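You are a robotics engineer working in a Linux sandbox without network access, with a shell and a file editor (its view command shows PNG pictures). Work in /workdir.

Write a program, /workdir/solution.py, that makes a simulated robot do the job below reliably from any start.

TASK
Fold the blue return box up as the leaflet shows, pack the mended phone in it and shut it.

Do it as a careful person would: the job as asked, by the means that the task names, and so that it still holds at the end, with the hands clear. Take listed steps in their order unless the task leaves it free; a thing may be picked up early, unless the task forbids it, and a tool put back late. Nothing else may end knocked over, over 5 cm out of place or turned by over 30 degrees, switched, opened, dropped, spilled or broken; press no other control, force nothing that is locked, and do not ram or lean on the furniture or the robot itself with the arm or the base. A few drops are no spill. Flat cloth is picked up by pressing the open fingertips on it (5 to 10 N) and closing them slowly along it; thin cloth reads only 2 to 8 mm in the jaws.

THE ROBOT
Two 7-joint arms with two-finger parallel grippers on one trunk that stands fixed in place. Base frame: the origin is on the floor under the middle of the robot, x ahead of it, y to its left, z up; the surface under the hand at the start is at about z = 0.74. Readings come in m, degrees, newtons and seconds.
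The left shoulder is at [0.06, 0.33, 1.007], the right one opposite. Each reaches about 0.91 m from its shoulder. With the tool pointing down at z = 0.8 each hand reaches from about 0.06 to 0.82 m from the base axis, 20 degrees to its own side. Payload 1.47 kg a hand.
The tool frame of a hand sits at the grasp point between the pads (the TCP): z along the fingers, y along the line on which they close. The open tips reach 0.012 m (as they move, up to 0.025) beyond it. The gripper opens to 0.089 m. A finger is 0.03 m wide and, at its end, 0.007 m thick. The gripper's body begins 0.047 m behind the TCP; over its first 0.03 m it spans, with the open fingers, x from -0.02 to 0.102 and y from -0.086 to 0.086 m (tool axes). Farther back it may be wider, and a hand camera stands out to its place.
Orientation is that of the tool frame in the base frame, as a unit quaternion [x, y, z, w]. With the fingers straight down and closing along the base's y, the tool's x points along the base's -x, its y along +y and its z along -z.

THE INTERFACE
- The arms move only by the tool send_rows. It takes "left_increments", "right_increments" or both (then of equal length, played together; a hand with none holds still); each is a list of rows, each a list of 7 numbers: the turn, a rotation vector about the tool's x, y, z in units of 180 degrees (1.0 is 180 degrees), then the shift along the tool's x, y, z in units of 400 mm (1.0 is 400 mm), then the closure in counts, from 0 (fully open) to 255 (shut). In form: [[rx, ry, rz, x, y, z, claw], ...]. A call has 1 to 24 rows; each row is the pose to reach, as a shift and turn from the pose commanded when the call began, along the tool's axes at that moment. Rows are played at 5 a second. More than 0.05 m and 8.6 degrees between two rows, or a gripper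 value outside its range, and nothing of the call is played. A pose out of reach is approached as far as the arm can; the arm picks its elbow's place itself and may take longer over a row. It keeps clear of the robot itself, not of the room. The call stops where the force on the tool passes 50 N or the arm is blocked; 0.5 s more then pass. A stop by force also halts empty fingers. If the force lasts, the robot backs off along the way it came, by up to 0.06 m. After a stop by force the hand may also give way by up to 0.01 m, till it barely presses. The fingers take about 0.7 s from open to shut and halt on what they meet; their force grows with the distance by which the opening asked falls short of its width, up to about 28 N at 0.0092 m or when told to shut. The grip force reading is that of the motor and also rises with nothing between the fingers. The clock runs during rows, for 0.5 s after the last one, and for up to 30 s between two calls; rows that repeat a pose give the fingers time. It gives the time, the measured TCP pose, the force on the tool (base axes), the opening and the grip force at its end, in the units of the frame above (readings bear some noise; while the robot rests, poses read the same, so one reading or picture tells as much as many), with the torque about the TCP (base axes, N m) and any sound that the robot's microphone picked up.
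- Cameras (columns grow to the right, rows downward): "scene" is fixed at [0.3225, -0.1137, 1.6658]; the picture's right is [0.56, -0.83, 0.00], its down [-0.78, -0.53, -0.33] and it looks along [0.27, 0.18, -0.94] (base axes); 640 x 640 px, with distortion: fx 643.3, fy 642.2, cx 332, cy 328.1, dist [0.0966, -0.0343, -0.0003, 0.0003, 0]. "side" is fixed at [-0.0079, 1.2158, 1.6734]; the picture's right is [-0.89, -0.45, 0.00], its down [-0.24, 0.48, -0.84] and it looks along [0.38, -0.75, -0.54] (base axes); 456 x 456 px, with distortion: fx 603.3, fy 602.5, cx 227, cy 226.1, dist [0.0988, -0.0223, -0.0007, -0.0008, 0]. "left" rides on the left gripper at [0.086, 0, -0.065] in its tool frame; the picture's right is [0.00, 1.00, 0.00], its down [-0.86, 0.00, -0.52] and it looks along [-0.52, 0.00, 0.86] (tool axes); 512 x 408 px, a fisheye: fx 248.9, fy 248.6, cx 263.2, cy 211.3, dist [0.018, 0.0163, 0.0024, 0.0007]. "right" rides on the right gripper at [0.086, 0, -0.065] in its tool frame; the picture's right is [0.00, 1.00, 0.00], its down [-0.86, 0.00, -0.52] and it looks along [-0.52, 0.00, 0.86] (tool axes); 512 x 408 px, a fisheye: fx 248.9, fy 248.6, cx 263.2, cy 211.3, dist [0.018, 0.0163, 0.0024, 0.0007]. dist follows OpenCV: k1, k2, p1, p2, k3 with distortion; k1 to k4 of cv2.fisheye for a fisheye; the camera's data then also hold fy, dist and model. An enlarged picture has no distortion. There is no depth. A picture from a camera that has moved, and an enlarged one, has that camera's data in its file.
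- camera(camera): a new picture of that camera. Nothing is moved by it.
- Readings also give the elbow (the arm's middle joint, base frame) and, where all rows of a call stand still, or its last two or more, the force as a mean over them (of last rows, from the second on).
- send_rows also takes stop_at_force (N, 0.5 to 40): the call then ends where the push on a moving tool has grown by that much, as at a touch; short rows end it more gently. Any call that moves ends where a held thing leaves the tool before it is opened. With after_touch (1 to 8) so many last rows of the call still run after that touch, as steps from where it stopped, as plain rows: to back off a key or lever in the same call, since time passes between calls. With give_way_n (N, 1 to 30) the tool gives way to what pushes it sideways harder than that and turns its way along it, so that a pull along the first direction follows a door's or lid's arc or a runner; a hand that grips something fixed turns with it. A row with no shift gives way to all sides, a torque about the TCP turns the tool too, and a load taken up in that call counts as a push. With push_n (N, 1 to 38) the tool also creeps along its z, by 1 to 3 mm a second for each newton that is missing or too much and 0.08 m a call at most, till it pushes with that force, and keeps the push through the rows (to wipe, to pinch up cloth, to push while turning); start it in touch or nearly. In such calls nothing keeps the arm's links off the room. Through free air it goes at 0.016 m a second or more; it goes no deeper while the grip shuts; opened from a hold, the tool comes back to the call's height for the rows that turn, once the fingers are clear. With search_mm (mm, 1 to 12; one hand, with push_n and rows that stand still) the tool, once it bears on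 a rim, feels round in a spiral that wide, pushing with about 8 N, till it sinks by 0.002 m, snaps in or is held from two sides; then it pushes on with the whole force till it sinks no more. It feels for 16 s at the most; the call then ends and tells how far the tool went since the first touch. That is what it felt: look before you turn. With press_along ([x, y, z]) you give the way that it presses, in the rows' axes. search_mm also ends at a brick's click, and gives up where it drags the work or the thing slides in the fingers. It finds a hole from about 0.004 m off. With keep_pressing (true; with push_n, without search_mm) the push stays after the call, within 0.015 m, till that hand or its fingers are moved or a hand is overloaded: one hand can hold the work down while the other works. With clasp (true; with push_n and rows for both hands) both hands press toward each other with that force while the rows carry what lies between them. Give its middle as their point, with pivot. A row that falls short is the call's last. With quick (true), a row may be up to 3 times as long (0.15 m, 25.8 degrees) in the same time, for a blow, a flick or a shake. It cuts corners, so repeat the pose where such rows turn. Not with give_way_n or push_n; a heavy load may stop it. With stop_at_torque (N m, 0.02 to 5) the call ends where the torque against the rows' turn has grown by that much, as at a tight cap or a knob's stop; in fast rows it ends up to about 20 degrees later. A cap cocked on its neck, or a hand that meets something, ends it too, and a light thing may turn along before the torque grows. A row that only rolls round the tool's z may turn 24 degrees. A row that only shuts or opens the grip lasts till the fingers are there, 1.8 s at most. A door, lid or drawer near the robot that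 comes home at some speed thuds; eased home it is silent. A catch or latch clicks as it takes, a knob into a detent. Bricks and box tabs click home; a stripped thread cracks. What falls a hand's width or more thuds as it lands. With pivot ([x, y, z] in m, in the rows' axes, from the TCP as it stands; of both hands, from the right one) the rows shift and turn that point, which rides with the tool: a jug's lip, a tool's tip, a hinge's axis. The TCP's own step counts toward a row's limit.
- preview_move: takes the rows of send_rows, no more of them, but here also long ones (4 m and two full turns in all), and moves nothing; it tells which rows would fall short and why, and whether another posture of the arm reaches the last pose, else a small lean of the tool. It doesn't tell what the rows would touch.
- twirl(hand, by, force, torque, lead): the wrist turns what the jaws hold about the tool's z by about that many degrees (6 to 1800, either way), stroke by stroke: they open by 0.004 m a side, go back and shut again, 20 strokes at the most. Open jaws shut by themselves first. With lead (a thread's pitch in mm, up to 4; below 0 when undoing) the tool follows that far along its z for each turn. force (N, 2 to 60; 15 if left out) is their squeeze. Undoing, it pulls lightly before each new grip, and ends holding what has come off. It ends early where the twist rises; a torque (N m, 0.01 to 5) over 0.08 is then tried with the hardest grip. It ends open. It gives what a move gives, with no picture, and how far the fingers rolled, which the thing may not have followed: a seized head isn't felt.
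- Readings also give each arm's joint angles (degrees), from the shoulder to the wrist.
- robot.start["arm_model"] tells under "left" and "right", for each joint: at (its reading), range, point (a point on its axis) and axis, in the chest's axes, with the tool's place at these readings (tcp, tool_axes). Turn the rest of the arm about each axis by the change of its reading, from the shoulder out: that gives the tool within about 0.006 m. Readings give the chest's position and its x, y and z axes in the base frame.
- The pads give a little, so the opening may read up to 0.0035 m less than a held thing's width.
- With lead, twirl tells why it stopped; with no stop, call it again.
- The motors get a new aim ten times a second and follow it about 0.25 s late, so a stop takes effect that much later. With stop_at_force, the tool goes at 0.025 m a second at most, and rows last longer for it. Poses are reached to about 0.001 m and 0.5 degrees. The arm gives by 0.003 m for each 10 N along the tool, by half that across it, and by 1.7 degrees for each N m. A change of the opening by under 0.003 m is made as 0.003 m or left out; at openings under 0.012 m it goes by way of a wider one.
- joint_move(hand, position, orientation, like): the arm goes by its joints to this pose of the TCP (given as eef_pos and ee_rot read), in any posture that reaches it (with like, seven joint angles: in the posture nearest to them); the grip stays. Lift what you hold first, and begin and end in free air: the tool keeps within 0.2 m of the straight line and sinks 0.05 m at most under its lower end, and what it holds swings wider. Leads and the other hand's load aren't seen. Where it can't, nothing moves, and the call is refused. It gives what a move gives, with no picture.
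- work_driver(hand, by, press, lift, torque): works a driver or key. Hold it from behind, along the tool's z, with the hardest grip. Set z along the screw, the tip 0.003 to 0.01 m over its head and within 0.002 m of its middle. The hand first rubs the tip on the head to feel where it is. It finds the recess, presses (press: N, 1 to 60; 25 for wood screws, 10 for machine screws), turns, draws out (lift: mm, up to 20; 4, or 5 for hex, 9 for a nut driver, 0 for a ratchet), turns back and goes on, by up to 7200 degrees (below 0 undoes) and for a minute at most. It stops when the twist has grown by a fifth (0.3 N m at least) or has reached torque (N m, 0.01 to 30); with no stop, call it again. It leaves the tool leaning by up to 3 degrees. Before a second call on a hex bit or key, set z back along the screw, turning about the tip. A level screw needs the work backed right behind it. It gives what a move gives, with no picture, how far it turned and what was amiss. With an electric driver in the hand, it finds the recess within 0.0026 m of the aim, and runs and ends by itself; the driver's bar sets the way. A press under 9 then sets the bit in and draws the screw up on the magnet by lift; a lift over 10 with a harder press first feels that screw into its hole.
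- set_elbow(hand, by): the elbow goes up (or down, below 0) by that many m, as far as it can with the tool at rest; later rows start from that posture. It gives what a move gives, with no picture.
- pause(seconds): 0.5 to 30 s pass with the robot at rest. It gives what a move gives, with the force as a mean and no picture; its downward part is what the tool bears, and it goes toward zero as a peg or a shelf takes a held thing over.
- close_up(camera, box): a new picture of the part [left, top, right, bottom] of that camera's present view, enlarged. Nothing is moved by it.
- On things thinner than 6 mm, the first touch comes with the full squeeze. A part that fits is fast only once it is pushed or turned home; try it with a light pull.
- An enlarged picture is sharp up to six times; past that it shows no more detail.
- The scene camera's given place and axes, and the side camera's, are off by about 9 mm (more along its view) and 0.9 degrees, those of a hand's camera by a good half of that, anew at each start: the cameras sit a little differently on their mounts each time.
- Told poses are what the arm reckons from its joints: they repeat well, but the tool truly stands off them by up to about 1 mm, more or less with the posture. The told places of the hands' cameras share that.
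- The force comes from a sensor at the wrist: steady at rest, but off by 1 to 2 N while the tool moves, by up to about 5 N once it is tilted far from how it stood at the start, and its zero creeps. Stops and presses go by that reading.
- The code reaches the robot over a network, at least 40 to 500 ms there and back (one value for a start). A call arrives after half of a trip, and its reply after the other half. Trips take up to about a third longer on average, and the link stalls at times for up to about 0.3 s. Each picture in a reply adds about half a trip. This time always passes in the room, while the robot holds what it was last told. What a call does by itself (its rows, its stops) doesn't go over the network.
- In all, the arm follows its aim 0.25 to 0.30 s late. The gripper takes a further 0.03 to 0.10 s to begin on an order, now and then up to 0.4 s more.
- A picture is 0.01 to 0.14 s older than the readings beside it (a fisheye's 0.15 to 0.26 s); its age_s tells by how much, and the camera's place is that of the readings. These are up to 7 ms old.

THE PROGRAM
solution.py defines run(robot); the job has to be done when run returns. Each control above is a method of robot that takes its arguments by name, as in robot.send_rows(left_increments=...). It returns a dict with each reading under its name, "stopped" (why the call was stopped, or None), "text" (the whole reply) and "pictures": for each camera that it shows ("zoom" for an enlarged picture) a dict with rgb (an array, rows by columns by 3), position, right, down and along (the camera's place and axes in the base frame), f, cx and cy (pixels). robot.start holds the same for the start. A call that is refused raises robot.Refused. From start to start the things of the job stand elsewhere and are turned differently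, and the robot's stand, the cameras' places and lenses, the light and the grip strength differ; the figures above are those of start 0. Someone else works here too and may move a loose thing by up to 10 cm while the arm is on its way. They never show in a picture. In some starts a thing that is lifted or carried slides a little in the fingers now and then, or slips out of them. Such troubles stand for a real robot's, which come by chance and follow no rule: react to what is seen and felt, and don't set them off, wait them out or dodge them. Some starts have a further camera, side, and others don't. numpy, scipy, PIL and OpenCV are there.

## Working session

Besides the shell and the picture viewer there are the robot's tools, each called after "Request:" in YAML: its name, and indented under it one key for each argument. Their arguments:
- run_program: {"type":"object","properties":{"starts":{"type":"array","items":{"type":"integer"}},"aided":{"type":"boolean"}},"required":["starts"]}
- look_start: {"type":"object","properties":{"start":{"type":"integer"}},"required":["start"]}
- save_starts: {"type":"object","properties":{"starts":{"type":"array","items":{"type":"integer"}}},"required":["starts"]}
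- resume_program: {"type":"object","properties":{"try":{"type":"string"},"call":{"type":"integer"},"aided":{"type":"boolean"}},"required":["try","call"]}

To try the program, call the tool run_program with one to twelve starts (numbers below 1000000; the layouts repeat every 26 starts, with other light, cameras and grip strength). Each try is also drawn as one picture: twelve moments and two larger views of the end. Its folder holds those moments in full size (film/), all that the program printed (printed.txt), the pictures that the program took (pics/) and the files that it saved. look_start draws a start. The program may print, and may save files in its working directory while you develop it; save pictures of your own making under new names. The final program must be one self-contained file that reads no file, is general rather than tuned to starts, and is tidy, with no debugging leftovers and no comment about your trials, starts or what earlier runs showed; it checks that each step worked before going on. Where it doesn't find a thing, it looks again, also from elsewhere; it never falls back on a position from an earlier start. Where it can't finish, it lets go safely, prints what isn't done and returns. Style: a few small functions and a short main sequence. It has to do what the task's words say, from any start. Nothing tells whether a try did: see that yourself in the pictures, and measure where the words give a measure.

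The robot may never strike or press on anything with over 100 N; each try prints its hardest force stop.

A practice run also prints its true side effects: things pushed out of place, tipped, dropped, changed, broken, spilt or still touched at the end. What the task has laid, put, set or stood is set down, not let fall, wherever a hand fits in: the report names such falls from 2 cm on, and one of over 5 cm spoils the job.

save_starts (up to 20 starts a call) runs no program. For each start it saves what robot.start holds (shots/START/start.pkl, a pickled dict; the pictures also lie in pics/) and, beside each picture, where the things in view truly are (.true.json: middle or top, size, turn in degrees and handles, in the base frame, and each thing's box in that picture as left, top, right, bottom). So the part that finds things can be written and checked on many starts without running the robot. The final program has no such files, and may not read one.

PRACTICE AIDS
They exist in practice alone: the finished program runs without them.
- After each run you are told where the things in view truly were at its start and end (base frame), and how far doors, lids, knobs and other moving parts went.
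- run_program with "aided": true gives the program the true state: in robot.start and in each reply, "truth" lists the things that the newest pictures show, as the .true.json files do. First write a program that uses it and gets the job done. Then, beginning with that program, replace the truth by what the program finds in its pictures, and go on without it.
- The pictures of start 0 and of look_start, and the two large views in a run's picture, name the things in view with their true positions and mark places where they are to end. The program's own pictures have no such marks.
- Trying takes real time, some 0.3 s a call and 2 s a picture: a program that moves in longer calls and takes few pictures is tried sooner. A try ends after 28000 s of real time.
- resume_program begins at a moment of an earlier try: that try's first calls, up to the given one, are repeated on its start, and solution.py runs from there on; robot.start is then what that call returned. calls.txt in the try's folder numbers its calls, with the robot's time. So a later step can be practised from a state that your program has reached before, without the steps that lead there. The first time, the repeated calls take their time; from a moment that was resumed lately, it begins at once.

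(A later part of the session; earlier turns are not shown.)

```bash
cd /workdir && cp src_v9b/f_pack.py src/ && rm -rf src_v10 && cp -r src src_v10 && diff -r src_v9b src | grep -c '^[<>]'; ./mk.sh; cat dev/sum.sh
```

```text
25
#!/bin/sh
for d in /workdir/runs/$1*; do echo "-- ${d##*/} $(awk 'BEGIN{m=0}{if($1>10&&$19<m){m=$19;t=$1}}END{print "min elbow y",m,"at",t,"end",$1}' $d/trace.txt)"; grep "==\|TROUBLE\|STOP\|HEARD\|Not done\|The box" $d/log.txt | grep -v "left the tool\|== .*(1) $" | sed 's/; the commanded.*one//; s/(the readings.*stop)//' | cut -c1-170 | tr '\n' ';' | tr -s ' '; echo; done
```

Request:
run_program:
  starts: [4004,4005,4006,4007,4008,4009,4010,4011,4012,4013,4014,4015]

```text
start 4004: the program ran to its end; ended at 1040 s after 572 calls; force stops 1, the hardest at 50 N; side effects: none; picture: runs/128_start4004/film.png
truly, at the start (base frame, m): blue return box middle [0.636, 0.031, 0.741], turned 55.0 degrees; mended phone middle [0.594, -0.204, 0.748], turned 69.0 degrees; blue return box inside top [0.633, 0.034, 0.743], turned 55.0 degrees; blue return box tuck flap middle [0.443, 0.165, 0.741], turned to -0.0 degrees (shut 90.0, open 0.0); blue return box right lid wing middle [0.563, 0.209, 0.741], turned to 0.0 degrees (shut 90.0, open 0.0); blue return box lid middle [0.505, 0.122, 0.741], turned to -0.0 degrees (shut 90.0, open 0.0); blue return box right back ear middle [0.639, 0.175, 0.741], turned to 0.0 degrees (shut 90.0, open 0.0); blue return box back wall middle [0.57, 0.077, 0.741], turned to -0.0 degrees (shut 90.0, open 0.0); blue return box left lid wing middle [0.444, 0.037, 0.741], turned to 0.0 degrees (shut 90.0, open 0.0); blue return box right outer wall middle [0.706, 0.132, 0.741],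 turned to 0.0 degrees (shut 90.0, open 0.0); blue return box left back ear middle [0.503, -0.022, 0.741], turned to 0.0 degrees (shut 90.0, open 0.0); blue return box left inner wall middle [0.536, -0.114, 0.741], turned to 0.0 degrees (shut 90.0, open 0.0); blue return box right wall top middle [0.721, 0.155, 0.741], turned to 0.0 degrees (shut 90.0, open 0.0); blue return box right inner wall middle [0.737, 0.177, 0.741], turned to 0.0 degrees (shut 90.0, open 0.0); blue return box left wall top middle [0.551, -0.092, 0.741], turned to 0.0 degrees (shut 90.0, open 0.0); blue return box left outer wall middle [0.567, -0.07, 0.741], turned to 0.0 degrees (shut 90.0, open 0.0)
truly, at the end (base frame, m): blue return box middle [0.518, 0.0, 0.741], turned 0.0 degrees; mended phone middle [0.519, -0.002, 0.751], turned 90.0 degrees; blue return box inside top [0.518, 0.004, 0.743], turned 0.0 degrees; blue return box front wall middle [0.518, -0.057, 0.765], turned to 89.3 degrees (shut 90.0, open 0.0); blue return box back wall middle [0.518, 0.056, 0.766], turned to 91.2 degrees (shut 90.0, open 0.0); blue return box tuck flap middle [0.518, -0.054, 0.764], turned to 88.2 degrees (shut 90.0, open 0.0); blue return box left front ear middle [0.423, -0.032, 0.765], turned to 89.5 degrees (shut 90.0, open 0.0); blue return box left back ear middle [0.423, 0.031, 0.764], turned to 89.5 degrees (shut 90.0, open 0.0); blue return box left wall top middle [0.423, 0.0, 0.79], turned to 86.9 degrees (shut 90.0, open 0.0); blue return box lid middle [0.518, 0.0, 0.787], turned to 91.2 degrees (shut 90.0, open 0.0); blue return box left lid wing middle [0.431, -0.001, 0.77], turned to 88.6 degrees (shut 90.0, open 0.0); blue return box left inner wall middle [0.427, 0.0, 0.766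], turned to 92.2 degrees (shut 90.0, open 0.0); blue return box left outer wall middle [0.42, 0.0, 0.766], turned to 89.4 degrees (shut 90.0, open 0.0); blue return box right front ear middle [0.613, -0.033, 0.765], turned to 89.5 degrees (shut 90.0, open 0.0); blue return box right back ear middle [0.613, 0.031, 0.764], turned to 89.5 degrees (shut 90.0, open 0.0); blue return box right wall top middle [0.613, -0.001, 0.789], turned to 93.3 degrees (shut 90.0, open 0.0)
truly, parts that move: blue return box tuck flap turns from 90 (shut) to 0 (open) degrees: -0 at the start, -1.2 to 115.1 on the way, 88.2 at the end; blue return box right lid wing turns from 90 (shut) to 0 (open) degrees: 0 at the start, 0 to 149.5 on the way, 88.9 at the end; blue return box lid turns from 90 (shut) to 0 (open) degrees: -0 at the start, -64.9 to 91.2 on the way, 91.2 at the end; blue return box right back ear turns from 90 (shut) to 0 (open) degrees: 0 at the start, -5.5 to 147.1 on the way, 89.5 at the end; blue return box back wall turns from 90 (shut) to 0 (open) degrees: -0 at the start, -0.1 to 137.2 on the way, 91.2 at the end; blue return box left lid wing turns from 90 (shut) to 0 (open) degrees: 0 at the start, 0 to 146.9 on the way, 88.6 at the end; blue return box right outer wall turns from 90 (shut) to 0 (open) degrees: 0 at the start, 0 to 90.6 on the way, 89.4 at the end; blue return box left back ear turns from 90 (shut) to 0 (open) degrees: 0 at the start, -5.5 to 145.9 on the way, 89.5 at the end
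The box is folded and shut, with the phone in it.

start 4005: the program ran to its end; ended at 895 s after 491 calls; force stops 0; side effects: none; picture: runs/128_start4005/film.png
truly, at the start (base frame, m): blue return box middle [0.574, 0.024, 0.741], turned -54.0 degrees; mended phone middle [0.725, -0.212, 0.748], turned -66.0 degrees; blue return box inside top [0.577, 0.026, 0.743], turned -54.0 degrees; blue return box left inner wall middle [0.47, 0.167, 0.741], turned to 0.0 degrees (shut 90.0, open 0.0); blue return box right front ear middle [0.58, -0.119, 0.741], turned to -0.0 degrees (shut 90.0, open 0.0); blue return box left wall top middle [0.486, 0.145, 0.741], turned to 0.0 degrees (shut 90.0, open 0.0); blue return box left outer wall middle [0.502, 0.123, 0.741], turned to 0.0 degrees (shut 90.0, open 0.0); blue return box left front ear middle [0.44, 0.074, 0.741], turned to -0.0 degrees (shut 90.0, open 0.0); blue return box front wall middle [0.509, -0.023, 0.741], turned to 0.0 degrees (shut 90.0, open 0.0); blue return box left back ear middle [0.568, 0.167, 0.741], turned to 0.0 degrees (shut 90.0, open 0.0); blue return box right outer wall middle [0.646, -0.075, 0.741], turned to 0.0 degrees (shut 90.0, open 0.0); blue return box right wall top middle [0.662, -0.097, 0.741], turned to 0.0 degrees (shut 90.0, open 0.0); blue return box right inner wall middle [0.678, -0.119, 0.741], turned to 0.0 degrees (shut 90.0, open 0.0); blue return box left lid wing middle [0.643, 0.203, 0.741], turned to 0.0 degrees (shut 90.0, open 0.0); blue return box back wall middle [0.639, 0.072, 0.741], turned to -0.0 degrees (shut 90.0, open 0.0); blue return box lid middle [0.703, 0.118, 0.741], turned to -0.0 degrees (shut 90.0, open 0.0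)
truly, at the end (base frame, m): blue return box middle [0.531, 0.002, 0.741], turned 0.0 degrees; blue return box inside top [0.531, 0.006, 0.743], turned 0.0 degrees; blue return box back wall middle [0.531, 0.058, 0.766], turned to 91.1 degrees (shut 90.0, open 0.0); blue return box front wall middle [0.531, -0.054, 0.765], turned to 89.4 degrees (shut 90.0, open 0.0); blue return box tuck flap middle [0.531, -0.051, 0.764], turned to 88.1 degrees (shut 90.0, open 0.0); blue return box left back ear middle [0.436, 0.034, 0.764], turned to 89.5 degrees (shut 90.0, open 0.0); blue return box left front ear middle [0.436, -0.03, 0.765], turned to 89.5 degrees (shut 90.0, open 0.0); blue return box left wall top middle [0.436, 0.002, 0.79], turned to 88.8 degrees (shut 90.0, open 0.0); blue return box lid middle [0.531, 0.003, 0.787], turned to 91.3 degrees (shut 90.0, open 0.0); blue return box left lid wing middle [0.443, 0.002, 0.77], turned to 88.6 degrees (shut 90.0, open 0.0); blue return box left inner wall middle [0.439, 0.002, 0.766], turned to 90.3 degrees (shut 90.0, open 0.0); blue return box left outer wall middle [0.432, 0.003, 0.766], turned to 89.4 degrees (shut 90.0, open 0.0); blue return box right back ear middle [0.626, 0.034, 0.764], turned to 89.5 degrees (shut 90.0, open 0.0); blue return box right front ear middle [0.626, -0.03, 0.765], turned to 89.5 degrees (shut 90.0, open 0.0); blue return box right wall top middle [0.626, 0.002, 0.789], turned to 91.3 degrees (shut 90.0, open 0.0); blue return box right lid wing middle [0.618, 0.002, 0.77], turned to 88.6 degrees (shut 90.0, open 0.0)
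truly, parts that move: blue return box left inner wall turns from 90 (shut) to 0 (open) degrees: 0 at the start, 0 to 104.5 on the way, 90.3 at the end; blue return box right front ear turns from 90 (shut) to 0 (open) degrees: -0 at the start, -47.3 to 145.9 on the way, 89.5 at the end; blue return box left wall top turns from 90 (shut) to 0 (open) degrees: 0 at the start, 0 to 98.2 on the way, 88.8 at the end; blue return box left outer wall turns from 90 (shut) to 0 (open) degrees: 0 at the start, -0.3 to 90.7 on the way, 89.4 at the end; blue return box left front ear turns from 90 (shut) to 0 (open) degrees: -0 at the start, -47.3 to 142.2 on the way, 89.5 at the end; blue return box front wall turns from 90 (shut) to 0 (open) degrees: 0 at the start, 0 to 151.2 on the way, 89.4 at the end; blue return box left back ear turns from 90 (shut) to 0 (open) degrees: 0 at the start, -6 to 146.9 on the way, 89.5 at the end; blue return box right outer wall turns from 90 (shut) to 0 (open) degrees: 0 at the start, 0 to 90.6 on the way, 89.4 at the end
The box is folded and shut, with the phone in it.

start 4006: the program ran to its end; ended at 974 s after 564 calls; force stops 0; side effects: none; picture: runs/128_start4006/film.png
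truly, at the start (base frame, m): blue return box middle [0.541, 0.148, 0.741], turned -156.0 degrees; mended phone middle [0.435, -0.172, 0.748], turned 141.0 degrees; blue return box inside top [0.543, 0.144, 0.743], turned -156.0 degrees; blue return box right lid wing middle [0.513, -0.042, 0.741], turned to 0.0 degrees (shut 90.0, open 0.0); blue return box right front ear middle [0.4, 0.171, 0.741], turned to -0.0 degrees (shut 90.0, open 0.0); blue return box front wall middle [0.508, 0.221, 0.741], turned to 0.0 degrees (shut 90.0, open 0.0); blue return box right back ear middle [0.465, 0.026, 0.741], turned to 0.0 degrees (shut 90.0, open 0.0); blue return box right outer wall middle [0.43, 0.097, 0.741], turned to 0.0 degrees (shut 90.0, open 0.0); blue return box right wall top middle [0.405, 0.086, 0.741], turned to 0.0 degrees (shut 90.0, open 0.0); blue return box right inner wall middle [0.38, 0.075, 0.741], turned to 0.0 degrees (shut 90.0, open 0.0); blue return box tuck flap middle [0.638, -0.066, 0.741], turned to -0.0 degrees (shut 90.0, open 0.0); blue return box lid middle [0.607, 0.002, 0.741], turned to -0.0 degrees (shut 90.0, open 0.0); blue return box left front ear middle [0.618, 0.269, 0.741], turned to -0.0 degrees (shut 90.0, open 0.0); blue return box back wall middle [0.575, 0.074, 0.741], turned to -0.0 degrees (shut 90.0, open 0.0); blue return box left outer wall middle [0.653, 0.198, 0.741], turned to 0.0 degrees (shut 90.0, open 0.0); blue return box left wall top middle [0.678, 0.209, 0.741], turned to 0.0 degrees (shut 90.0, open 0.0)
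truly, at the end (base frame, m): blue return box middle [0.503, 0.009, 0.741], turned -1.0 degrees; mended phone middle [0.507, 0.011, 0.751], turned 90.0 degrees; blue return box inside top [0.503, 0.013, 0.743], turned -1.0 degrees; blue return box back wall middle [0.504, 0.065, 0.766], turned to 91.2 degrees (shut 90.0, open 0.0); blue return box front wall middle [0.503, -0.048, 0.765], turned to 89.3 degrees (shut 90.0, open 0.0); blue return box tuck flap middle [0.503, -0.045, 0.764], turned to 88.2 degrees (shut 90.0, open 0.0); blue return box left back ear middle [0.408, 0.041, 0.764], turned to 89.5 degrees (shut 90.0, open 0.0); blue return box left wall top middle [0.408, 0.01, 0.79], turned to 86.3 degrees (shut 90.0, open 0.0); blue return box lid middle [0.503, 0.009, 0.787], turned to 91.3 degrees (shut 90.0, open 0.0); blue return box left front ear middle [0.408, -0.023, 0.765], turned to 89.5 degrees (shut 90.0, open 0.0); blue return box left lid wing middle [0.416, 0.009, 0.77], turned to 88.6 degrees (shut 90.0, open 0.0); blue return box left inner wall middle [0.412, 0.009, 0.766], turned to 92.8 degrees (shut 90.0, open 0.0); blue return box left outer wall middle [0.405, 0.01, 0.766], turned to 89.4 degrees (shut 90.0, open 0.0); blue return box right back ear middle [0.599, 0.039, 0.764], turned to 89.5 degrees (shut 90.0, open 0.0); blue return box right wall top middle [0.598, 0.008, 0.789], turned to 92.6 degrees (shut 90.0, open 0.0); blue return box right front ear middle [0.598, -0.025, 0.765], turned to 89.5 degrees (shut 90.0, open 0.0)
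truly, parts that move: blue return box right lid wing turns from 90 (shut) to 0 (open) degrees: 0 at the start, 0 to 144.6 on the way, 88.6 at the end; blue return box right front ear turns from 90 (shut) to 0 (open) degrees: -0 at the start, -28.8 to 145.1 on the way, 89.5 at the end; blue return box front wall turns from 90 (shut) to 0 (open) degrees: 0 at the start, 0 to 146.9 on the way, 89.3 at the end; blue return box right back ear turns from 90 (shut) to 0 (open) degrees: 0 at the start, -3.4 to 141.5 on the way, 89.5 at the end; blue return box right outer wall turns from 90 (shut) to 0 (open) degrees: 0 at the start, 0 to 90.6 on the way, 89.4 at the end; blue return box right wall top turns from 90 (shut) to 0 (open) degrees: 0 at the start, 0 to 100.2 on the way, 92.6 at the end; blue return box right inner wall turns from 90 (shut) to 0 (open) degrees: 0 at the start, 0 to 109 on the way, 86.6 at the end; blue return box tuck flap turns from 90 (shut) to 0 (open) degrees: -0 at the start, -0.4 to 113.1 on the way, 88.2 at the end
The box is folded and shut, with the phone in it.

start 4007: the program ran to its end; ended at 824 s after 491 calls; force stops 0; side effects: none; picture: runs/128_start4007/film.png
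truly, at the start (base frame, m): blue return box middle [0.583, 0.001, 0.741], turned -69.0 degrees; mended phone middle [0.668, -0.271, 0.748], turned 66.0 degrees; blue return box inside top [0.587, 0.002, 0.743], turned -69.0 degrees; blue return box left inner wall middle [0.519, 0.165, 0.741], turned to 0.0 degrees (shut 90.0, open 0.0); blue return box left wall top middle [0.529, 0.14, 0.741], turned to 0.0 degrees (shut 90.0, open 0.0); blue return box left outer wall middle [0.539, 0.115, 0.741], turned to -0.0 degrees (shut 90.0, open 0.0); blue return box left back ear middle [0.613, 0.141, 0.741], turned to 0.0 degrees (shut 90.0, open 0.0); blue return box left front ear middle [0.466, 0.083, 0.741], turned to -0.0 degrees (shut 90.0, open 0.0); blue return box left lid wing middle [0.695, 0.156, 0.741], turned to 0.0 degrees (shut 90.0, open 0.0); blue return box back wall middle [0.658, 0.03, 0.741], turned to -0.0 degrees (shut 90.0, open 0.0); blue return box front wall middle [0.508, -0.029, 0.741], turned to 0.0 degrees (shut 90.0, open 0.0); blue return box lid middle [0.732, 0.059, 0.741], turned to -0.0 degrees (shut 90.0, open 0.0); blue return box right front ear middle [0.553, -0.139, 0.741], turned to -0.0 degrees (shut 90.0, open 0.0); blue return box tuck flap middle [0.802, 0.086, 0.741], turned to -0.0 degrees (shut 90.0, open 0.0); blue return box right outer wall middle [0.628, -0.113, 0.741], turned to -0.0 degrees (shut 90.0, open 0.0); blue return box right wall top middle [0.638, -0.139, 0.741], turned to 0.0 degrees (shut 90.0, open 0.0)
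truly, at the end (base frame, m): blue return box middle [0.546, 0.001, 0.741], turned 1.0 degrees; mended phone middle [0.549, 0.0, 0.751], turned 91.0 degrees; blue return box inside top [0.545, 0.005, 0.743], turned 1.0 degrees; blue return box left front ear middle [0.451, -0.033, 0.765], turned to 89.5 degrees (shut 90.0, open 0.0); blue return box back wall middle [0.544, 0.057, 0.766], turned to 91.2 degrees (shut 90.0, open 0.0); blue return box front wall middle [0.547, -0.056, 0.765], turned to 89.3 degrees (shut 90.0, open 0.0); blue return box left back ear middle [0.45, 0.03, 0.764], turned to 89.5 degrees (shut 90.0, open 0.0); blue return box tuck flap middle [0.547, -0.053, 0.764], turned to 88.2 degrees (shut 90.0, open 0.0); blue return box left wall top middle [0.45, -0.001, 0.79], turned to 85.7 degrees (shut 90.0, open 0.0); blue return box left lid wing middle [0.458, -0.001, 0.77], turned to 88.6 degrees (shut 90.0, open 0.0); blue return box left inner wall middle [0.454, -0.001, 0.766], turned to 93.4 degrees (shut 90.0, open 0.0); blue return box left outer wall middle [0.447, -0.001, 0.766], turned to 89.4 degrees (shut 90.0, open 0.0); blue return box lid middle [0.546, 0.001, 0.787], turned to 91.2 degrees (shut 90.0, open 0.0); blue return box right back ear middle [0.64, 0.034, 0.764], turned to 89.5 degrees (shut 90.0, open 0.0); blue return box right front ear middle [0.641, -0.03, 0.765], turned to 89.5 degrees (shut 90.0, open 0.0); blue return box right wall top middle [0.641, 0.003, 0.789], turned to 91.6 degrees (shut 90.0, open 0.0)
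truly, parts that move: blue return box left inner wall turns from 90 (shut) to 0 (open) degrees: 0 at the start, 0 to 109.4 on the way, 93.4 at the end; blue return box left wall top turns from 90 (shut) to 0 (open) degrees: 0 at the start, 0 to 98.3 on the way, 85.7 at the end; blue return box left outer wall turns from 90 (shut) to 0 (open) degrees: -0 at the start, -0.1 to 90.9 on the way, 89.4 at the end; blue return box left back ear turns from 90 (shut) to 0 (open) degrees: 0 at the start, -3.9 to 147.9 on the way, 89.5 at the end; blue return box left front ear turns from 90 (shut) to 0 (open) degrees: -0 at the start, -27.9 to 142.7 on the way, 89.5 at the end; blue return box left lid wing turns from 90 (shut) to 0 (open) degrees: 0 at the start, 0 to 146.5 on the way, 88.6 at the end; blue return box back wall turns from 90 (shut) to 0 (open) degrees: -0 at the start, -0 to 136.4 on the way, 91.2 at the end; blue return box front wall turns from 90 (shut) to 0 (open) degrees: 0 at the start, 0 to 146.7 on the way, 89.3 at the end
The box is folded and shut, with the phone in it.

start 4008: the program ran to its end; ended at 835 s after 522 calls; force stops 0; side effects: none; picture: runs/128_start4008/film.png
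truly, at the start (base frame, m): blue return box middle [0.599, 0.082, 0.741], turned 142.0 degrees; mended phone middle [0.625, -0.248, 0.748], turned 25.0 degrees; blue return box inside top [0.597, 0.079, 0.743], turned 142.0 degrees; blue return box right inner wall middle [0.459, 0.19, 0.741], turned to 0.0 degrees (shut 90.0, open 0.0); blue return box right wall top middle [0.48, 0.174, 0.741], turned to 0.0 degrees (shut 90.0, open 0.0); blue return box right outer wall middle [0.502, 0.157, 0.741], turned to 0.0 degrees (shut 90.0, open 0.0); blue return box right front ear middle [0.553, 0.218, 0.741], turned to -0.0 degrees (shut 90.0, open 0.0); blue return box right back ear middle [0.456, 0.092, 0.741], turned to 0.0 degrees (shut 90.0, open 0.0); blue return box front wall middle [0.648, 0.146, 0.741], turned to 0.0 degrees (shut 90.0, open 0.0); blue return box tuck flap middle [0.456, -0.104, 0.741], turned to -0.0 degrees (shut 90.0, open 0.0); blue return box right lid wing middle [0.418, 0.018, 0.741], turned to 0.0 degrees (shut 90.0, open 0.0); blue return box back wall middle [0.55, 0.018, 0.741], turned to -0.0 degrees (shut 90.0, open 0.0); blue return box left lid wing middle [0.583, -0.109, 0.741], turned to 0.0 degrees (shut 90.0, open 0.0); blue return box lid middle [0.502, -0.044, 0.741], turned to -0.0 degrees (shut 90.0, open 0.0); blue return box left back ear middle [0.645, -0.053, 0.741], turned to 0.0 degrees (shut 90.0, open 0.0); blue return box left outer wall middle [0.696, 0.008, 0.741], turned to 0.0 degrees (shut 90.0, open 0.0)
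truly, at the end (base frame, m): blue return box middle [0.505, 0.006, 0.741], turned 1.0 degrees; mended phone middle [0.51, 0.011, 0.751], turned 92.0 degrees; blue return box inside top [0.505, 0.01, 0.743], turned 1.0 degrees; blue return box back wall middle [0.505, 0.062, 0.766], turned to 91.2 degrees (shut 90.0, open 0.0); blue return box front wall middle [0.506, -0.051, 0.765], turned to 89.3 degrees (shut 90.0, open 0.0); blue return box tuck flap middle [0.506, -0.048, 0.764], turned to 88.3 degrees (shut 90.0, open 0.0); blue return box left back ear middle [0.41, 0.036, 0.764], turned to 89.5 degrees (shut 90.0, open 0.0); blue return box left wall top middle [0.41, 0.005, 0.79], turned to 85.4 degrees (shut 90.0, open 0.0); blue return box lid middle [0.505, 0.007, 0.787], turned to 91.2 degrees (shut 90.0, open 0.0); blue return box left front ear middle [0.411, -0.028, 0.765], turned to 89.5 degrees (shut 90.0, open 0.0); blue return box left lid wing middle [0.418, 0.004, 0.77], turned to 88.6 degrees (shut 90.0, open 0.0); blue return box left inner wall middle [0.414, 0.005, 0.767], turned to 93.7 degrees (shut 90.0, open 0.0); blue return box left outer wall middle [0.407, 0.005, 0.766], turned to 89.4 degrees (shut 90.0, open 0.0); blue return box right back ear middle [0.6, 0.039, 0.764], turned to 89.5 degrees (shut 90.0, open 0.0); blue return box right wall top middle [0.601, 0.008, 0.789], turned to 90.7 degrees (shut 90.0, open 0.0); blue return box right front ear middle [0.601, -0.025, 0.765], turned to 89.5 degrees (shut 90.0, open 0.0)
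truly, parts that move: blue return box right inner wall turns from 90 (shut) to 0 (open) degrees: 0 at the start, 0 to 109.7 on the way, 88.5 at the end; blue return box right wall top turns from 90 (shut) to 0 (open) degrees: 0 at the start, 0 to 99.3 on the way, 90.7 at the end; blue return box right outer wall turns from 90 (shut) to 0 (open) degrees: 0 at the start, 0 to 90.6 on the way, 89.4 at the end; blue return box right front ear turns from 90 (shut) to 0 (open) degrees: -0 at the start, -20.8 to 145.1 on the way, 89.5 at the end; blue return box right back ear turns from 90 (shut) to 0 (open) degrees: 0 at the start, -3.6 to 146 on the way, 89.5 at the end; blue return box front wall turns from 90 (shut) to 0 (open) degrees: 0 at the start, 0 to 143.5 on the way, 89.3 at the end; blue return box tuck flap turns from 90 (shut) to 0 (open) degrees: -0 at the start, -1 to 114.1 on the way, 88.3 at the end; blue return box right lid wing turns from 90 (shut) to 0 (open) degrees: 0 at the start, 0 to 146.1 on the way, 88.6 at the end
The box is folded and shut, with the phone in it.

start 4009: the program ran to its end; ended at 868 s after 499 calls; force stops 0; side effects: none; picture: runs/128_start4009/film.png
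truly, at the start (base frame, m): blue return box middle [0.392, -0.018, 0.741], turned -40.0 degrees; mended phone middle [0.392, -0.277, 0.748], turned -53.0 degrees; blue return box inside top [0.395, -0.015, 0.743], turned -40.0 degrees; blue return box lid middle [0.495, 0.103, 0.741], turned to -0.0 degrees (shut 90.0, open 0.0); blue return box left lid wing middle [0.417, 0.172, 0.741], turned to 0.0 degrees (shut 90.0, open 0.0); blue return box back wall middle [0.444, 0.043, 0.741], turned to -0.0 degrees (shut 90.0, open 0.0); blue return box right front ear middle [0.432, -0.156, 0.741], turned to -0.0 degrees (shut 90.0, open 0.0); blue return box left back ear middle [0.352, 0.119, 0.741], turned to 0.0 degrees (shut 90.0, open 0.0); blue return box tuck flap middle [0.544, 0.16, 0.741], turned to -0.0 degrees (shut 90.0, open 0.0); blue return box right inner wall middle [0.527, -0.133, 0.741], turned to 0.0 degrees (shut 90.0, open 0.0); blue return box right lid wing middle [0.576, 0.037, 0.741], turned to 0.0 degrees (shut 90.0, open 0.0); blue return box left outer wall middle [0.299, 0.061, 0.741], turned to -0.0 degrees (shut 90.0, open 0.0); blue return box right wall top middle [0.506, -0.116, 0.741], turned to 0.0 degrees (shut 90.0, open 0.0); blue return box right outer wall middle [0.485, -0.098, 0.741], turned to 0.0 degrees (shut 90.0, open 0.0); blue return box left wall top middle [0.278, 0.079, 0.741], turned to 0.0 degrees (shut 90.0, open 0.0); blue return box right back ear middle [0.534, -0.036, 0.741], turned to 0.0 degrees (shut 90.0, open 0.0)
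truly, at the end (base frame, m): blue return box middle [0.438, 0.006, 0.741], turned 0.0 degrees; mended phone middle [0.441, 0.009, 0.751], turned -90.0 degrees; blue return box inside top [0.438, 0.01, 0.743], turned 0.0 degrees; blue return box back wall middle [0.437, 0.062, 0.766], turned to 91.2 degrees (shut 90.0, open 0.0); blue return box front wall middle [0.438, -0.05, 0.765], turned to 89.3 degrees (shut 90.0, open 0.0); blue return box tuck flap middle [0.438, -0.047, 0.764], turned to 88.2 degrees (shut 90.0, open 0.0); blue return box lid middle [0.438, 0.007, 0.787], turned to 91.3 degrees (shut 90.0, open 0.0); blue return box right back ear middle [0.533, 0.038, 0.764], turned to 89.5 degrees (shut 90.0, open 0.0); blue return box right wall top middle [0.533, 0.007, 0.789], turned to 92.6 degrees (shut 90.0, open 0.0); blue return box right front ear middle [0.533, -0.026, 0.765], turned to 89.5 degrees (shut 90.0, open 0.0); blue return box left back ear middle [0.342, 0.038, 0.764], turned to 89.5 degrees (shut 90.0, open 0.0); blue return box left wall top middle [0.342, 0.006, 0.79], turned to 88.2 degrees (shut 90.0, open 0.0); blue return box left front ear middle [0.343, -0.026, 0.765], turned to 89.5 degrees (shut 90.0, open 0.0); blue return box right lid wing middle [0.525, 0.006, 0.77], turned to 88.6 degrees (shut 90.0, open 0.0); blue return box right inner wall middle [0.529, 0.007, 0.766], turned to 86.5 degrees (shut 90.0, open 0.0); blue return box right outer wall middle [0.536, 0.007, 0.766], turned to 89.4 degrees (shut 90.0, open 0.0)
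truly, parts that move: blue return box lid turns from 90 (shut) to 0 (open) degrees: -0 at the start, -64.9 to 91.3 on the way, 91.3 at the end; blue return box left lid wing turns from 90 (shut) to 0 (open) degrees: 0 at the start, -0.1 to 146.3 on the way, 88.6 at the end; blue return box back wall turns from 90 (shut) to 0 (open) degrees: -0 at the start, -0.1 to 137 on the way, 91.2 at the end; blue return box right front ear turns from 90 (shut) to 0 (open) degrees: -0 at the start, -50 to 149.6 on the way, 89.5 at the end; blue return box left back ear turns from 90 (shut) to 0 (open) degrees: 0 at the start, -5.2 to 144 on the way, 89.5 at the end; blue return box tuck flap turns from 90 (shut) to 0 (open) degrees: -0 at the start, -1.6 to 113 on the way, 88.2 at the end; blue return box right inner wall turns from 90 (shut) to 0 (open) degrees: 0 at the start, 0 to 110.7 on the way, 86.5 at the end; blue return box right lid wing turns from 90 (shut) to 0 (open) degrees: 0 at the start, 0 to 146.6 on the way, 88.6 at the end
The box is folded and shut, with the phone in it.

start 4010: the program ran to its end; ended at 799 s after 516 calls; force stops 0; side effects: none; picture: runs/128_start4010/film.png
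truly, at the start (base frame, m): blue return box middle [0.458, 0.104, 0.741], turned -96.0 degrees; mended phone middle [0.56, -0.242, 0.748], turned 41.0 degrees; blue return box inside top [0.462, 0.104, 0.743], turned -96.0 degrees; blue return box left wall top middle [0.473, 0.253, 0.741], turned to 0.0 degrees (shut 90.0, open 0.0); blue return box left outer wall middle [0.47, 0.226, 0.741], turned to 0.0 degrees (shut 90.0, open 0.0); blue return box left inner wall middle [0.475, 0.28, 0.741], turned to 0.0 degrees (shut 90.0, open 0.0); blue return box left front ear middle [0.391, 0.231, 0.741], turned to -0.0 degrees (shut 90.0, open 0.0); blue return box left back ear middle [0.548, 0.215, 0.741], turned to 0.0 degrees (shut 90.0, open 0.0); blue return box right lid wing middle [0.608, -0.015, 0.741], turned to 0.0 degrees (shut 90.0, open 0.0); blue return box right back ear middle [0.525, -0.022, 0.741], turned to 0.0 degrees (shut 90.0, open 0.0); blue return box right inner wall middle [0.44, -0.072, 0.741], turned to 0.0 degrees (shut 90.0, open 0.0); blue return box front wall middle [0.378, 0.112, 0.741], turned to 0.0 degrees (shut 90.0, open 0.0); blue return box right wall top middle [0.443, -0.045, 0.741], turned to 0.0 degrees (shut 90.0, open 0.0); blue return box back wall middle [0.538, 0.096, 0.741], turned to -0.0 degrees (shut 90.0, open 0.0); blue return box right outer wall middle [0.445, -0.018, 0.741], turned to 0.0 degrees (shut 90.0, open 0.0); blue return box left lid wing middle [0.629, 0.192, 0.741], turned to 0.0 degrees (shut 90.0, open 0.0)
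truly, at the end (base frame, m): blue return box middle [0.505, 0.008, 0.741], turned -1.0 degrees; blue return box inside top [0.506, 0.012, 0.743], turned -1.0 degrees; blue return box back wall middle [0.506, 0.064, 0.766], turned to 91.2 degrees (shut 90.0, open 0.0); blue return box front wall middle [0.505, -0.049, 0.765], turned to 89.3 degrees (shut 90.0, open 0.0); blue return box tuck flap middle [0.505, -0.046, 0.764], turned to 88.3 degrees (shut 90.0, open 0.0); blue return box left back ear middle [0.411, 0.04, 0.764], turned to 89.5 degrees (shut 90.0, open 0.0); blue return box left wall top middle [0.41, 0.009, 0.79], turned to 88.0 degrees (shut 90.0, open 0.0); blue return box lid middle [0.505, 0.008, 0.787], turned to 91.2 degrees (shut 90.0, open 0.0); blue return box left front ear middle [0.41, -0.024, 0.765], turned to 89.5 degrees (shut 90.0, open 0.0); blue return box left lid wing middle [0.418, 0.008, 0.77], turned to 88.6 degrees (shut 90.0, open 0.0); blue return box left inner wall middle [0.414, 0.009, 0.766], turned to 91.2 degrees (shut 90.0, open 0.0); blue return box left outer wall middle [0.407, 0.009, 0.766], turned to 89.4 degrees (shut 90.0, open 0.0); blue return box right wall top middle [0.601, 0.007, 0.79], turned to 90.3 degrees (shut 90.0, open 0.0); blue return box right front ear middle [0.6, -0.025, 0.765], turned to 89.5 degrees (shut 90.0, open 0.0); blue return box right lid wing middle [0.593, 0.007, 0.77], turned to 88.6 degrees (shut 90.0, open 0.0); blue return box right inner wall middle [0.597, 0.007, 0.766], turned to 88.9 degrees (shut 90.0, open 0.0)
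truly, parts that move: blue return box left wall top turns from 90 (shut) to 0 (open) degrees: 0 at the start, 0 to 100.1 on the way, 88 at the end; blue return box left outer wall turns from 90 (shut) to 0 (open) degrees: 0 at the start, -0.1 to 90.7 on the way, 89.4 at the end; blue return box left inner wall turns from 90 (shut) to 0 (open) degrees: 0 at the start, 0 to 109.3 on the way, 91.2 at the end; blue return box left front ear turns from 90 (shut) to 0 (open) degrees: -0 at the start, -45.2 to 143.3 on the way, 89.5 at the end; blue return box left back ear turns from 90 (shut) to 0 (open) degrees: 0 at the start, -6.9 to 145.8 on the way, 89.5 at the end; blue return box right lid wing turns from 90 (shut) to 0 (open) degrees: 0 at the start, 0 to 146.2 on the way, 88.6 at the end; blue return box right back ear turns from 90 (shut) to 0 (open) degrees: 0 at the start, -6.9 to 141.8 on the way, 89.5 at the end; blue return box right inner wall turns from 90 (shut) to 0 (open) degrees: 0 at the start, 0 to 109.9 on the way, 88.9 at the end
The box is folded and shut, with the phone in it.

start 4011: the program ran to its end; ended at 965 s after 523 calls; force stops 0; side effects: none; picture: runs/128_start4011/film.png
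truly, at the start (base frame, m): blue return box middle [0.566, 0.154, 0.741], turned -55.0 degrees; mended phone middle [0.623, -0.199, 0.748], turned -36.0 degrees; blue return box inside top [0.569, 0.156, 0.743], turned -55.0 degrees; blue return box left front ear middle [0.433, 0.207, 0.741], turned to -0.0 degrees (shut 90.0, open 0.0); blue return box left outer wall middle [0.496, 0.255, 0.741], turned to -0.0 degrees (shut 90.0, open 0.0); blue return box left wall top middle [0.48, 0.277, 0.741], turned to 0.0 degrees (shut 90.0, open 0.0); blue return box front wall middle [0.5, 0.108, 0.741], turned to 0.0 degrees (shut 90.0, open 0.0); blue return box left inner wall middle [0.465, 0.299, 0.741], turned to 0.0 degrees (shut 90.0, open 0.0); blue return box left back ear middle [0.563, 0.297, 0.741], turned to 0.0 degrees (shut 90.0, open 0.0); blue return box back wall middle [0.632, 0.2, 0.741], turned to -0.0 degrees (shut 90.0, open 0.0); blue return box right front ear middle [0.569, 0.011, 0.741], turned to -0.0 degrees (shut 90.0, open 0.0); blue return box right outer wall middle [0.636, 0.053, 0.741], turned to 0.0 degrees (shut 90.0, open 0.0); blue return box left lid wing middle [0.639, 0.332, 0.741], turned to 0.0 degrees (shut 90.0, open 0.0); blue return box right wall top middle [0.651, 0.031, 0.741], turned to 0.0 degrees (shut 90.0, open 0.0); blue return box lid middle [0.697, 0.245, 0.741], turned to -0.0 degrees (shut 90.0, open 0.0); blue return box right back ear middle [0.699, 0.101, 0.741], turned to 0.0 degrees (shut 90.0, open 0.0)
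truly, at the end (base frame, m): blue return box middle [0.519, -0.002, 0.741], turned 0.0 degrees; mended phone middle [0.519, -0.002, 0.751], turned -89.0 degrees; blue return box inside top [0.519, 0.002, 0.743], turned 0.0 degrees; blue return box front wall middle [0.519, -0.059, 0.765], turned to 89.3 degrees (shut 90.0, open 0.0); blue return box back wall middle [0.52, 0.054, 0.766], turned to 91.2 degrees (shut 90.0, open 0.0); blue return box tuck flap middle [0.52, -0.056, 0.764], turned to 88.2 degrees (shut 90.0, open 0.0); blue return box left front ear middle [0.424, -0.034, 0.765], turned to 89.5 degrees (shut 90.0, open 0.0); blue return box left back ear middle [0.424, 0.03, 0.764], turned to 89.5 degrees (shut 90.0, open 0.0); blue return box left wall top middle [0.424, -0.002, 0.79], turned to 85.5 degrees (shut 90.0, open 0.0); blue return box lid middle [0.519, -0.001, 0.787], turned to 91.2 degrees (shut 90.0, open 0.0); blue return box left lid wing middle [0.432, -0.002, 0.77], turned to 88.7 degrees (shut 90.0, open 0.0); blue return box left inner wall middle [0.428, -0.002, 0.767], turned to 93.7 degrees (shut 90.0, open 0.0); blue return box left outer wall middle [0.421, -0.002, 0.766], turned to 89.4 degrees (shut 90.0, open 0.0); blue return box right front ear middle [0.615, -0.034, 0.765], turned to 89.5 degrees (shut 90.0, open 0.0); blue return box right back ear middle [0.615, 0.03, 0.764], turned to 89.5 degrees (shut 90.0, open 0.0); blue return box right wall top middle [0.615, -0.002, 0.789], turned to 91.2 degrees (shut 90.0, open 0.0)
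truly, parts that move: blue return box left front ear turns from 90 (shut) to 0 (open) degrees: -0 at the start, -43.7 to 142.1 on the way, 89.5 at the end; blue return box left outer wall turns from 90 (shut) to 0 (open) degrees: -0 at the start, -0.1 to 90.8 on the way, 89.4 at the end; blue return box left wall top turns from 90 (shut) to 0 (open) degrees: 0 at the start, 0 to 98.6 on the way, 85.5 at the end; blue return box front wall turns from 90 (shut) to 0 (open) degrees: 0 at the start, 0 to 150.3 on the way, 89.3 at the end; blue return box left inner wall turns from 90 (shut) to 0 (open) degrees: 0 at the start, 0 to 110.4 on the way, 93.7 at the end; blue return box left back ear turns from 90 (shut) to 0 (open) degrees: 0 at the start, -9 to 146.8 on the way, 89.5 at the end; blue return box back wall turns from 90 (shut) to 0 (open) degrees: -0 at the start, -0 to 138.9 on the way, 91.2 at the end; blue return box right front ear turns from 90 (shut) to 0 (open) degrees: -0 at the start, -43.7 to 142.4 on the way, 89.5 at the end
The box is folded and shut, with the phone in it.

start 4012: the program ran to its end; ended at 887 s after 479 calls; force stops 0; side effects: none; picture: runs/128_start4012/film.png
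truly, at the start (base frame, m): blue return box middle [0.581, 0.078, 0.741], turned 7.0 degrees; mended phone middle [0.489, -0.203, 0.748], turned -126.0 degrees; blue return box inside top [0.581, 0.082, 0.743], turned 7.0 degrees; blue return box left lid wing middle [0.459, 0.226, 0.741], turned to 0.0 degrees (shut 90.0, open 0.0); blue return box left back ear middle [0.454, 0.143, 0.741], turned to 0.0 degrees (shut 90.0, open 0.0); blue return box left wall top middle [0.433, 0.06, 0.741], turned to 0.0 degrees (shut 90.0, open 0.0); blue return box left inner wall middle [0.406, 0.057, 0.741], turned to 0.0 degrees (shut 90.0, open 0.0); blue return box lid middle [0.563, 0.236, 0.741], turned to -0.0 degrees (shut 90.0, open 0.0); blue return box left outer wall middle [0.46, 0.064, 0.741], turned to 0.0 degrees (shut 90.0, open 0.0); blue return box back wall middle [0.572, 0.158, 0.741], turned to -0.0 degrees (shut 90.0, open 0.0); blue return box tuck flap middle [0.554, 0.311, 0.741], turned to -0.0 degrees (shut 90.0, open 0.0); blue return box left front ear middle [0.472, -0.015, 0.741], turned to -0.0 degrees (shut 90.0, open 0.0); blue return box front wall middle [0.591, -0.002, 0.741], turned to 0.0 degrees (shut 90.0, open 0.0); blue return box right lid wing middle [0.666, 0.251, 0.741], turned to 0.0 degrees (shut 90.0, open 0.0); blue return box right back ear middle [0.691, 0.171, 0.741], turned to 0.0 degrees (shut 90.0, open 0.0); blue return box right outer wall middle [0.703, 0.093, 0.741], turned to 0.0 degrees (shut 90.0, open 0.0)
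truly, at the end (base frame, m): blue return box middle [0.503, 0.001, 0.741], turned 0.0 degrees; mended phone middle [0.508, 0.004, 0.751], turned -89.0 degrees; blue return box inside top [0.503, 0.005, 0.743], turned 0.0 degrees; blue return box back wall middle [0.503, 0.057, 0.766], turned to 91.2 degrees (shut 90.0, open 0.0); blue return box front wall middle [0.503, -0.055, 0.765], turned to 89.3 degrees (shut 90.0, open 0.0); blue return box tuck flap middle [0.503, -0.052, 0.764], turned to 88.3 degrees (shut 90.0, open 0.0); blue return box left front ear middle [0.408, -0.031, 0.765], turned to 89.5 degrees (shut 90.0, open 0.0); blue return box left back ear middle [0.407, 0.033, 0.764], turned to 89.5 degrees (shut 90.0, open 0.0); blue return box left wall top middle [0.407, 0.001, 0.79], turned to 88.8 degrees (shut 90.0, open 0.0); blue return box lid middle [0.503, 0.002, 0.787], turned to 91.2 degrees (shut 90.0, open 0.0); blue return box left lid wing middle [0.415, 0.001, 0.77], turned to 88.6 degrees (shut 90.0, open 0.0); blue return box left inner wall middle [0.411, 0.001, 0.766], turned to 90.3 degrees (shut 90.0, open 0.0); blue return box left outer wall middle [0.404, 0.001, 0.766], turned to 89.4 degrees (shut 90.0, open 0.0); blue return box right back ear middle [0.598, 0.033, 0.764], turned to 89.5 degrees (shut 90.0, open 0.0); blue return box right front ear middle [0.598, -0.031, 0.765], turned to 89.5 degrees (shut 90.0, open 0.0); blue return box right wall top middle [0.598, 0.002, 0.789], turned to 92.6 degrees (shut 90.0, open 0.0)
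truly, parts that move: blue return box left lid wing turns from 90 (shut) to 0 (open) degrees: 0 at the start, 0 to 144.8 on the way, 88.6 at the end; blue return box left back ear turns from 90 (shut) to 0 (open) degrees: 0 at the start, -6.6 to 149 on the way, 89.5 at the end; blue return box left wall top turns from 90 (shut) to 0 (open) degrees: 0 at the start, 0 to 98.7 on the way, 88.8 at the end; blue return box left inner wall turns from 90 (shut) to 0 (open) degrees: 0 at the start, 0 to 110.3 on the way, 90.3 at the end; blue return box lid turns from 90 (shut) to 0 (open) degrees: -0 at the start, -65 to 91.2 on the way, 91.2 at the end; blue return box left outer wall turns from 90 (shut) to 0 (open) degrees: 0 at the start, 0 to 90.8 on the way, 89.4 at the end; blue return box back wall turns from 90 (shut) to 0 (open) degrees: -0 at the start, -0 to 137.7 on the way, 91.2 at the end; blue return box tuck flap turns from 90 (shut) to 0 (open) degrees: -0 at the start, -0.7 to 117 on the way, 88.3 at the end
The box is folded and shut, with the phone in it.

start 4013: the program ran to its end; ended at 752 s after 462 calls; force stops 0; side effects: none; picture: runs/128_start4013/film.png
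truly, at the start (base frame, m): blue return box middle [0.54, 0.083, 0.741], turned 2.0 degrees; mended phone middle [0.6, -0.204, 0.748], turned -166.0 degrees; blue return box inside top [0.54, 0.087, 0.743], turned 2.0 degrees; blue return box left lid wing middle [0.429, 0.24, 0.741], turned to 0.0 degrees (shut 90.0, open 0.0); blue return box lid middle [0.534, 0.243, 0.741], turned to -0.0 degrees (shut 90.0, open 0.0); blue return box tuck flap middle [0.531, 0.318, 0.741], turned to -0.0 degrees (shut 90.0, open 0.0); blue return box left back ear middle [0.417, 0.158, 0.741], turned to 0.0 degrees (shut 90.0, open 0.0); blue return box back wall middle [0.537, 0.164, 0.741], turned to -0.0 degrees (shut 90.0, open 0.0); blue return box right lid wing middle [0.638, 0.249, 0.741], turned to 0.0 degrees (shut 90.0, open 0.0); blue return box left outer wall middle [0.418, 0.078, 0.741], turned to 0.0 degrees (shut 90.0, open 0.0); blue return box left wall top middle [0.39, 0.077, 0.741], turned to 0.0 degrees (shut 90.0, open 0.0); blue return box front wall middle [0.543, 0.003, 0.741], turned to 0.0 degrees (shut 90.0, open 0.0); blue return box right back ear middle [0.656, 0.167, 0.741], turned to 0.0 degrees (shut 90.0, open 0.0); blue return box left inner wall middle [0.363, 0.076, 0.741], turned to 0.0 degrees (shut 90.0, open 0.0); blue return box left front ear middle [0.424, -0.001, 0.741], turned to -0.0 degrees (shut 90.0, open 0.0); blue return box right front ear middle [0.662, 0.009, 0.741], turned to -0.0 degrees (shut 90.0, open 0.0)
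truly, at the end (base frame, m): blue return box middle [0.5, 0.008, 0.741], turned 1.0 degrees; mended phone middle [0.506, 0.015, 0.751], turned -89.0 degrees; blue return box inside top [0.5, 0.012, 0.743], turned 1.0 degrees; blue return box back wall middle [0.5, 0.064, 0.766], turned to 91.2 degrees (shut 90.0, open 0.0); blue return box front wall middle [0.501, -0.048, 0.765], turned to 89.3 degrees (shut 90.0, open 0.0); blue return box tuck flap middle [0.501, -0.045, 0.764], turned to 88.3 degrees (shut 90.0, open 0.0); blue return box left back ear middle [0.405, 0.039, 0.764], turned to 89.5 degrees (shut 90.0, open 0.0); blue return box left wall top middle [0.405, 0.008, 0.79], turned to 87.0 degrees (shut 90.0, open 0.0); blue return box lid middle [0.5, 0.009, 0.787], turned to 91.2 degrees (shut 90.0, open 0.0); blue return box left front ear middle [0.405, -0.025, 0.765], turned to 89.5 degrees (shut 90.0, open 0.0); blue return box left lid wing middle [0.413, 0.007, 0.77], turned to 88.6 degrees (shut 90.0, open 0.0); blue return box left inner wall middle [0.409, 0.008, 0.766], turned to 92.1 degrees (shut 90.0, open 0.0); blue return box left outer wall middle [0.402, 0.008, 0.766], turned to 89.4 degrees (shut 90.0, open 0.0); blue return box right back ear middle [0.595, 0.041, 0.764], turned to 89.5 degrees (shut 90.0, open 0.0); blue return box right wall top middle [0.595, 0.009, 0.789], turned to 92.7 degrees (shut 90.0, open 0.0); blue return box right front ear middle [0.596, -0.023, 0.765], turned to 89.5 degrees (shut 90.0, open 0.0)
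truly, parts that move: blue return box left lid wing turns from 90 (shut) to 0 (open) degrees: 0 at the start, 0 to 145 on the way, 88.6 at the end; blue return box lid turns from 90 (shut) to 0 (open) degrees: -0 at the start, -65.9 to 91.2 on the way, 91.2 at the end; blue return box tuck flap turns from 90 (shut) to 0 (open) degrees: -0 at the start, -1.5 to 113.8 on the way, 88.3 at the end; blue return box left back ear turns from 90 (shut) to 0 (open) degrees: 0 at the start, -5.9 to 142.8 on the way, 89.5 at the end; blue return box back wall turns from 90 (shut) to 0 (open) degrees: -0 at the start, -0 to 137.4 on the way, 91.2 at the end; blue return box right lid wing turns from 90 (shut) to 0 (open) degrees: 0 at the start, 0 to 147.6 on the way, 88.6 at the end; blue return box left outer wall turns from 90 (shut) to 0 (open) degrees: 0 at the start, 0 to 90.7 on the way, 89.4 at the end; blue return box left wall top turns from 90 (shut) to 0 (open) degrees: 0 at the start, 0 to 98.5 on the way, 87 at the end
The box is folded and shut, with the phone in it.

start 4014: the program ran to its end; ended at 970 s after 503 calls; force stops 0; side effects: none; picture: runs/128_start4014/film.png
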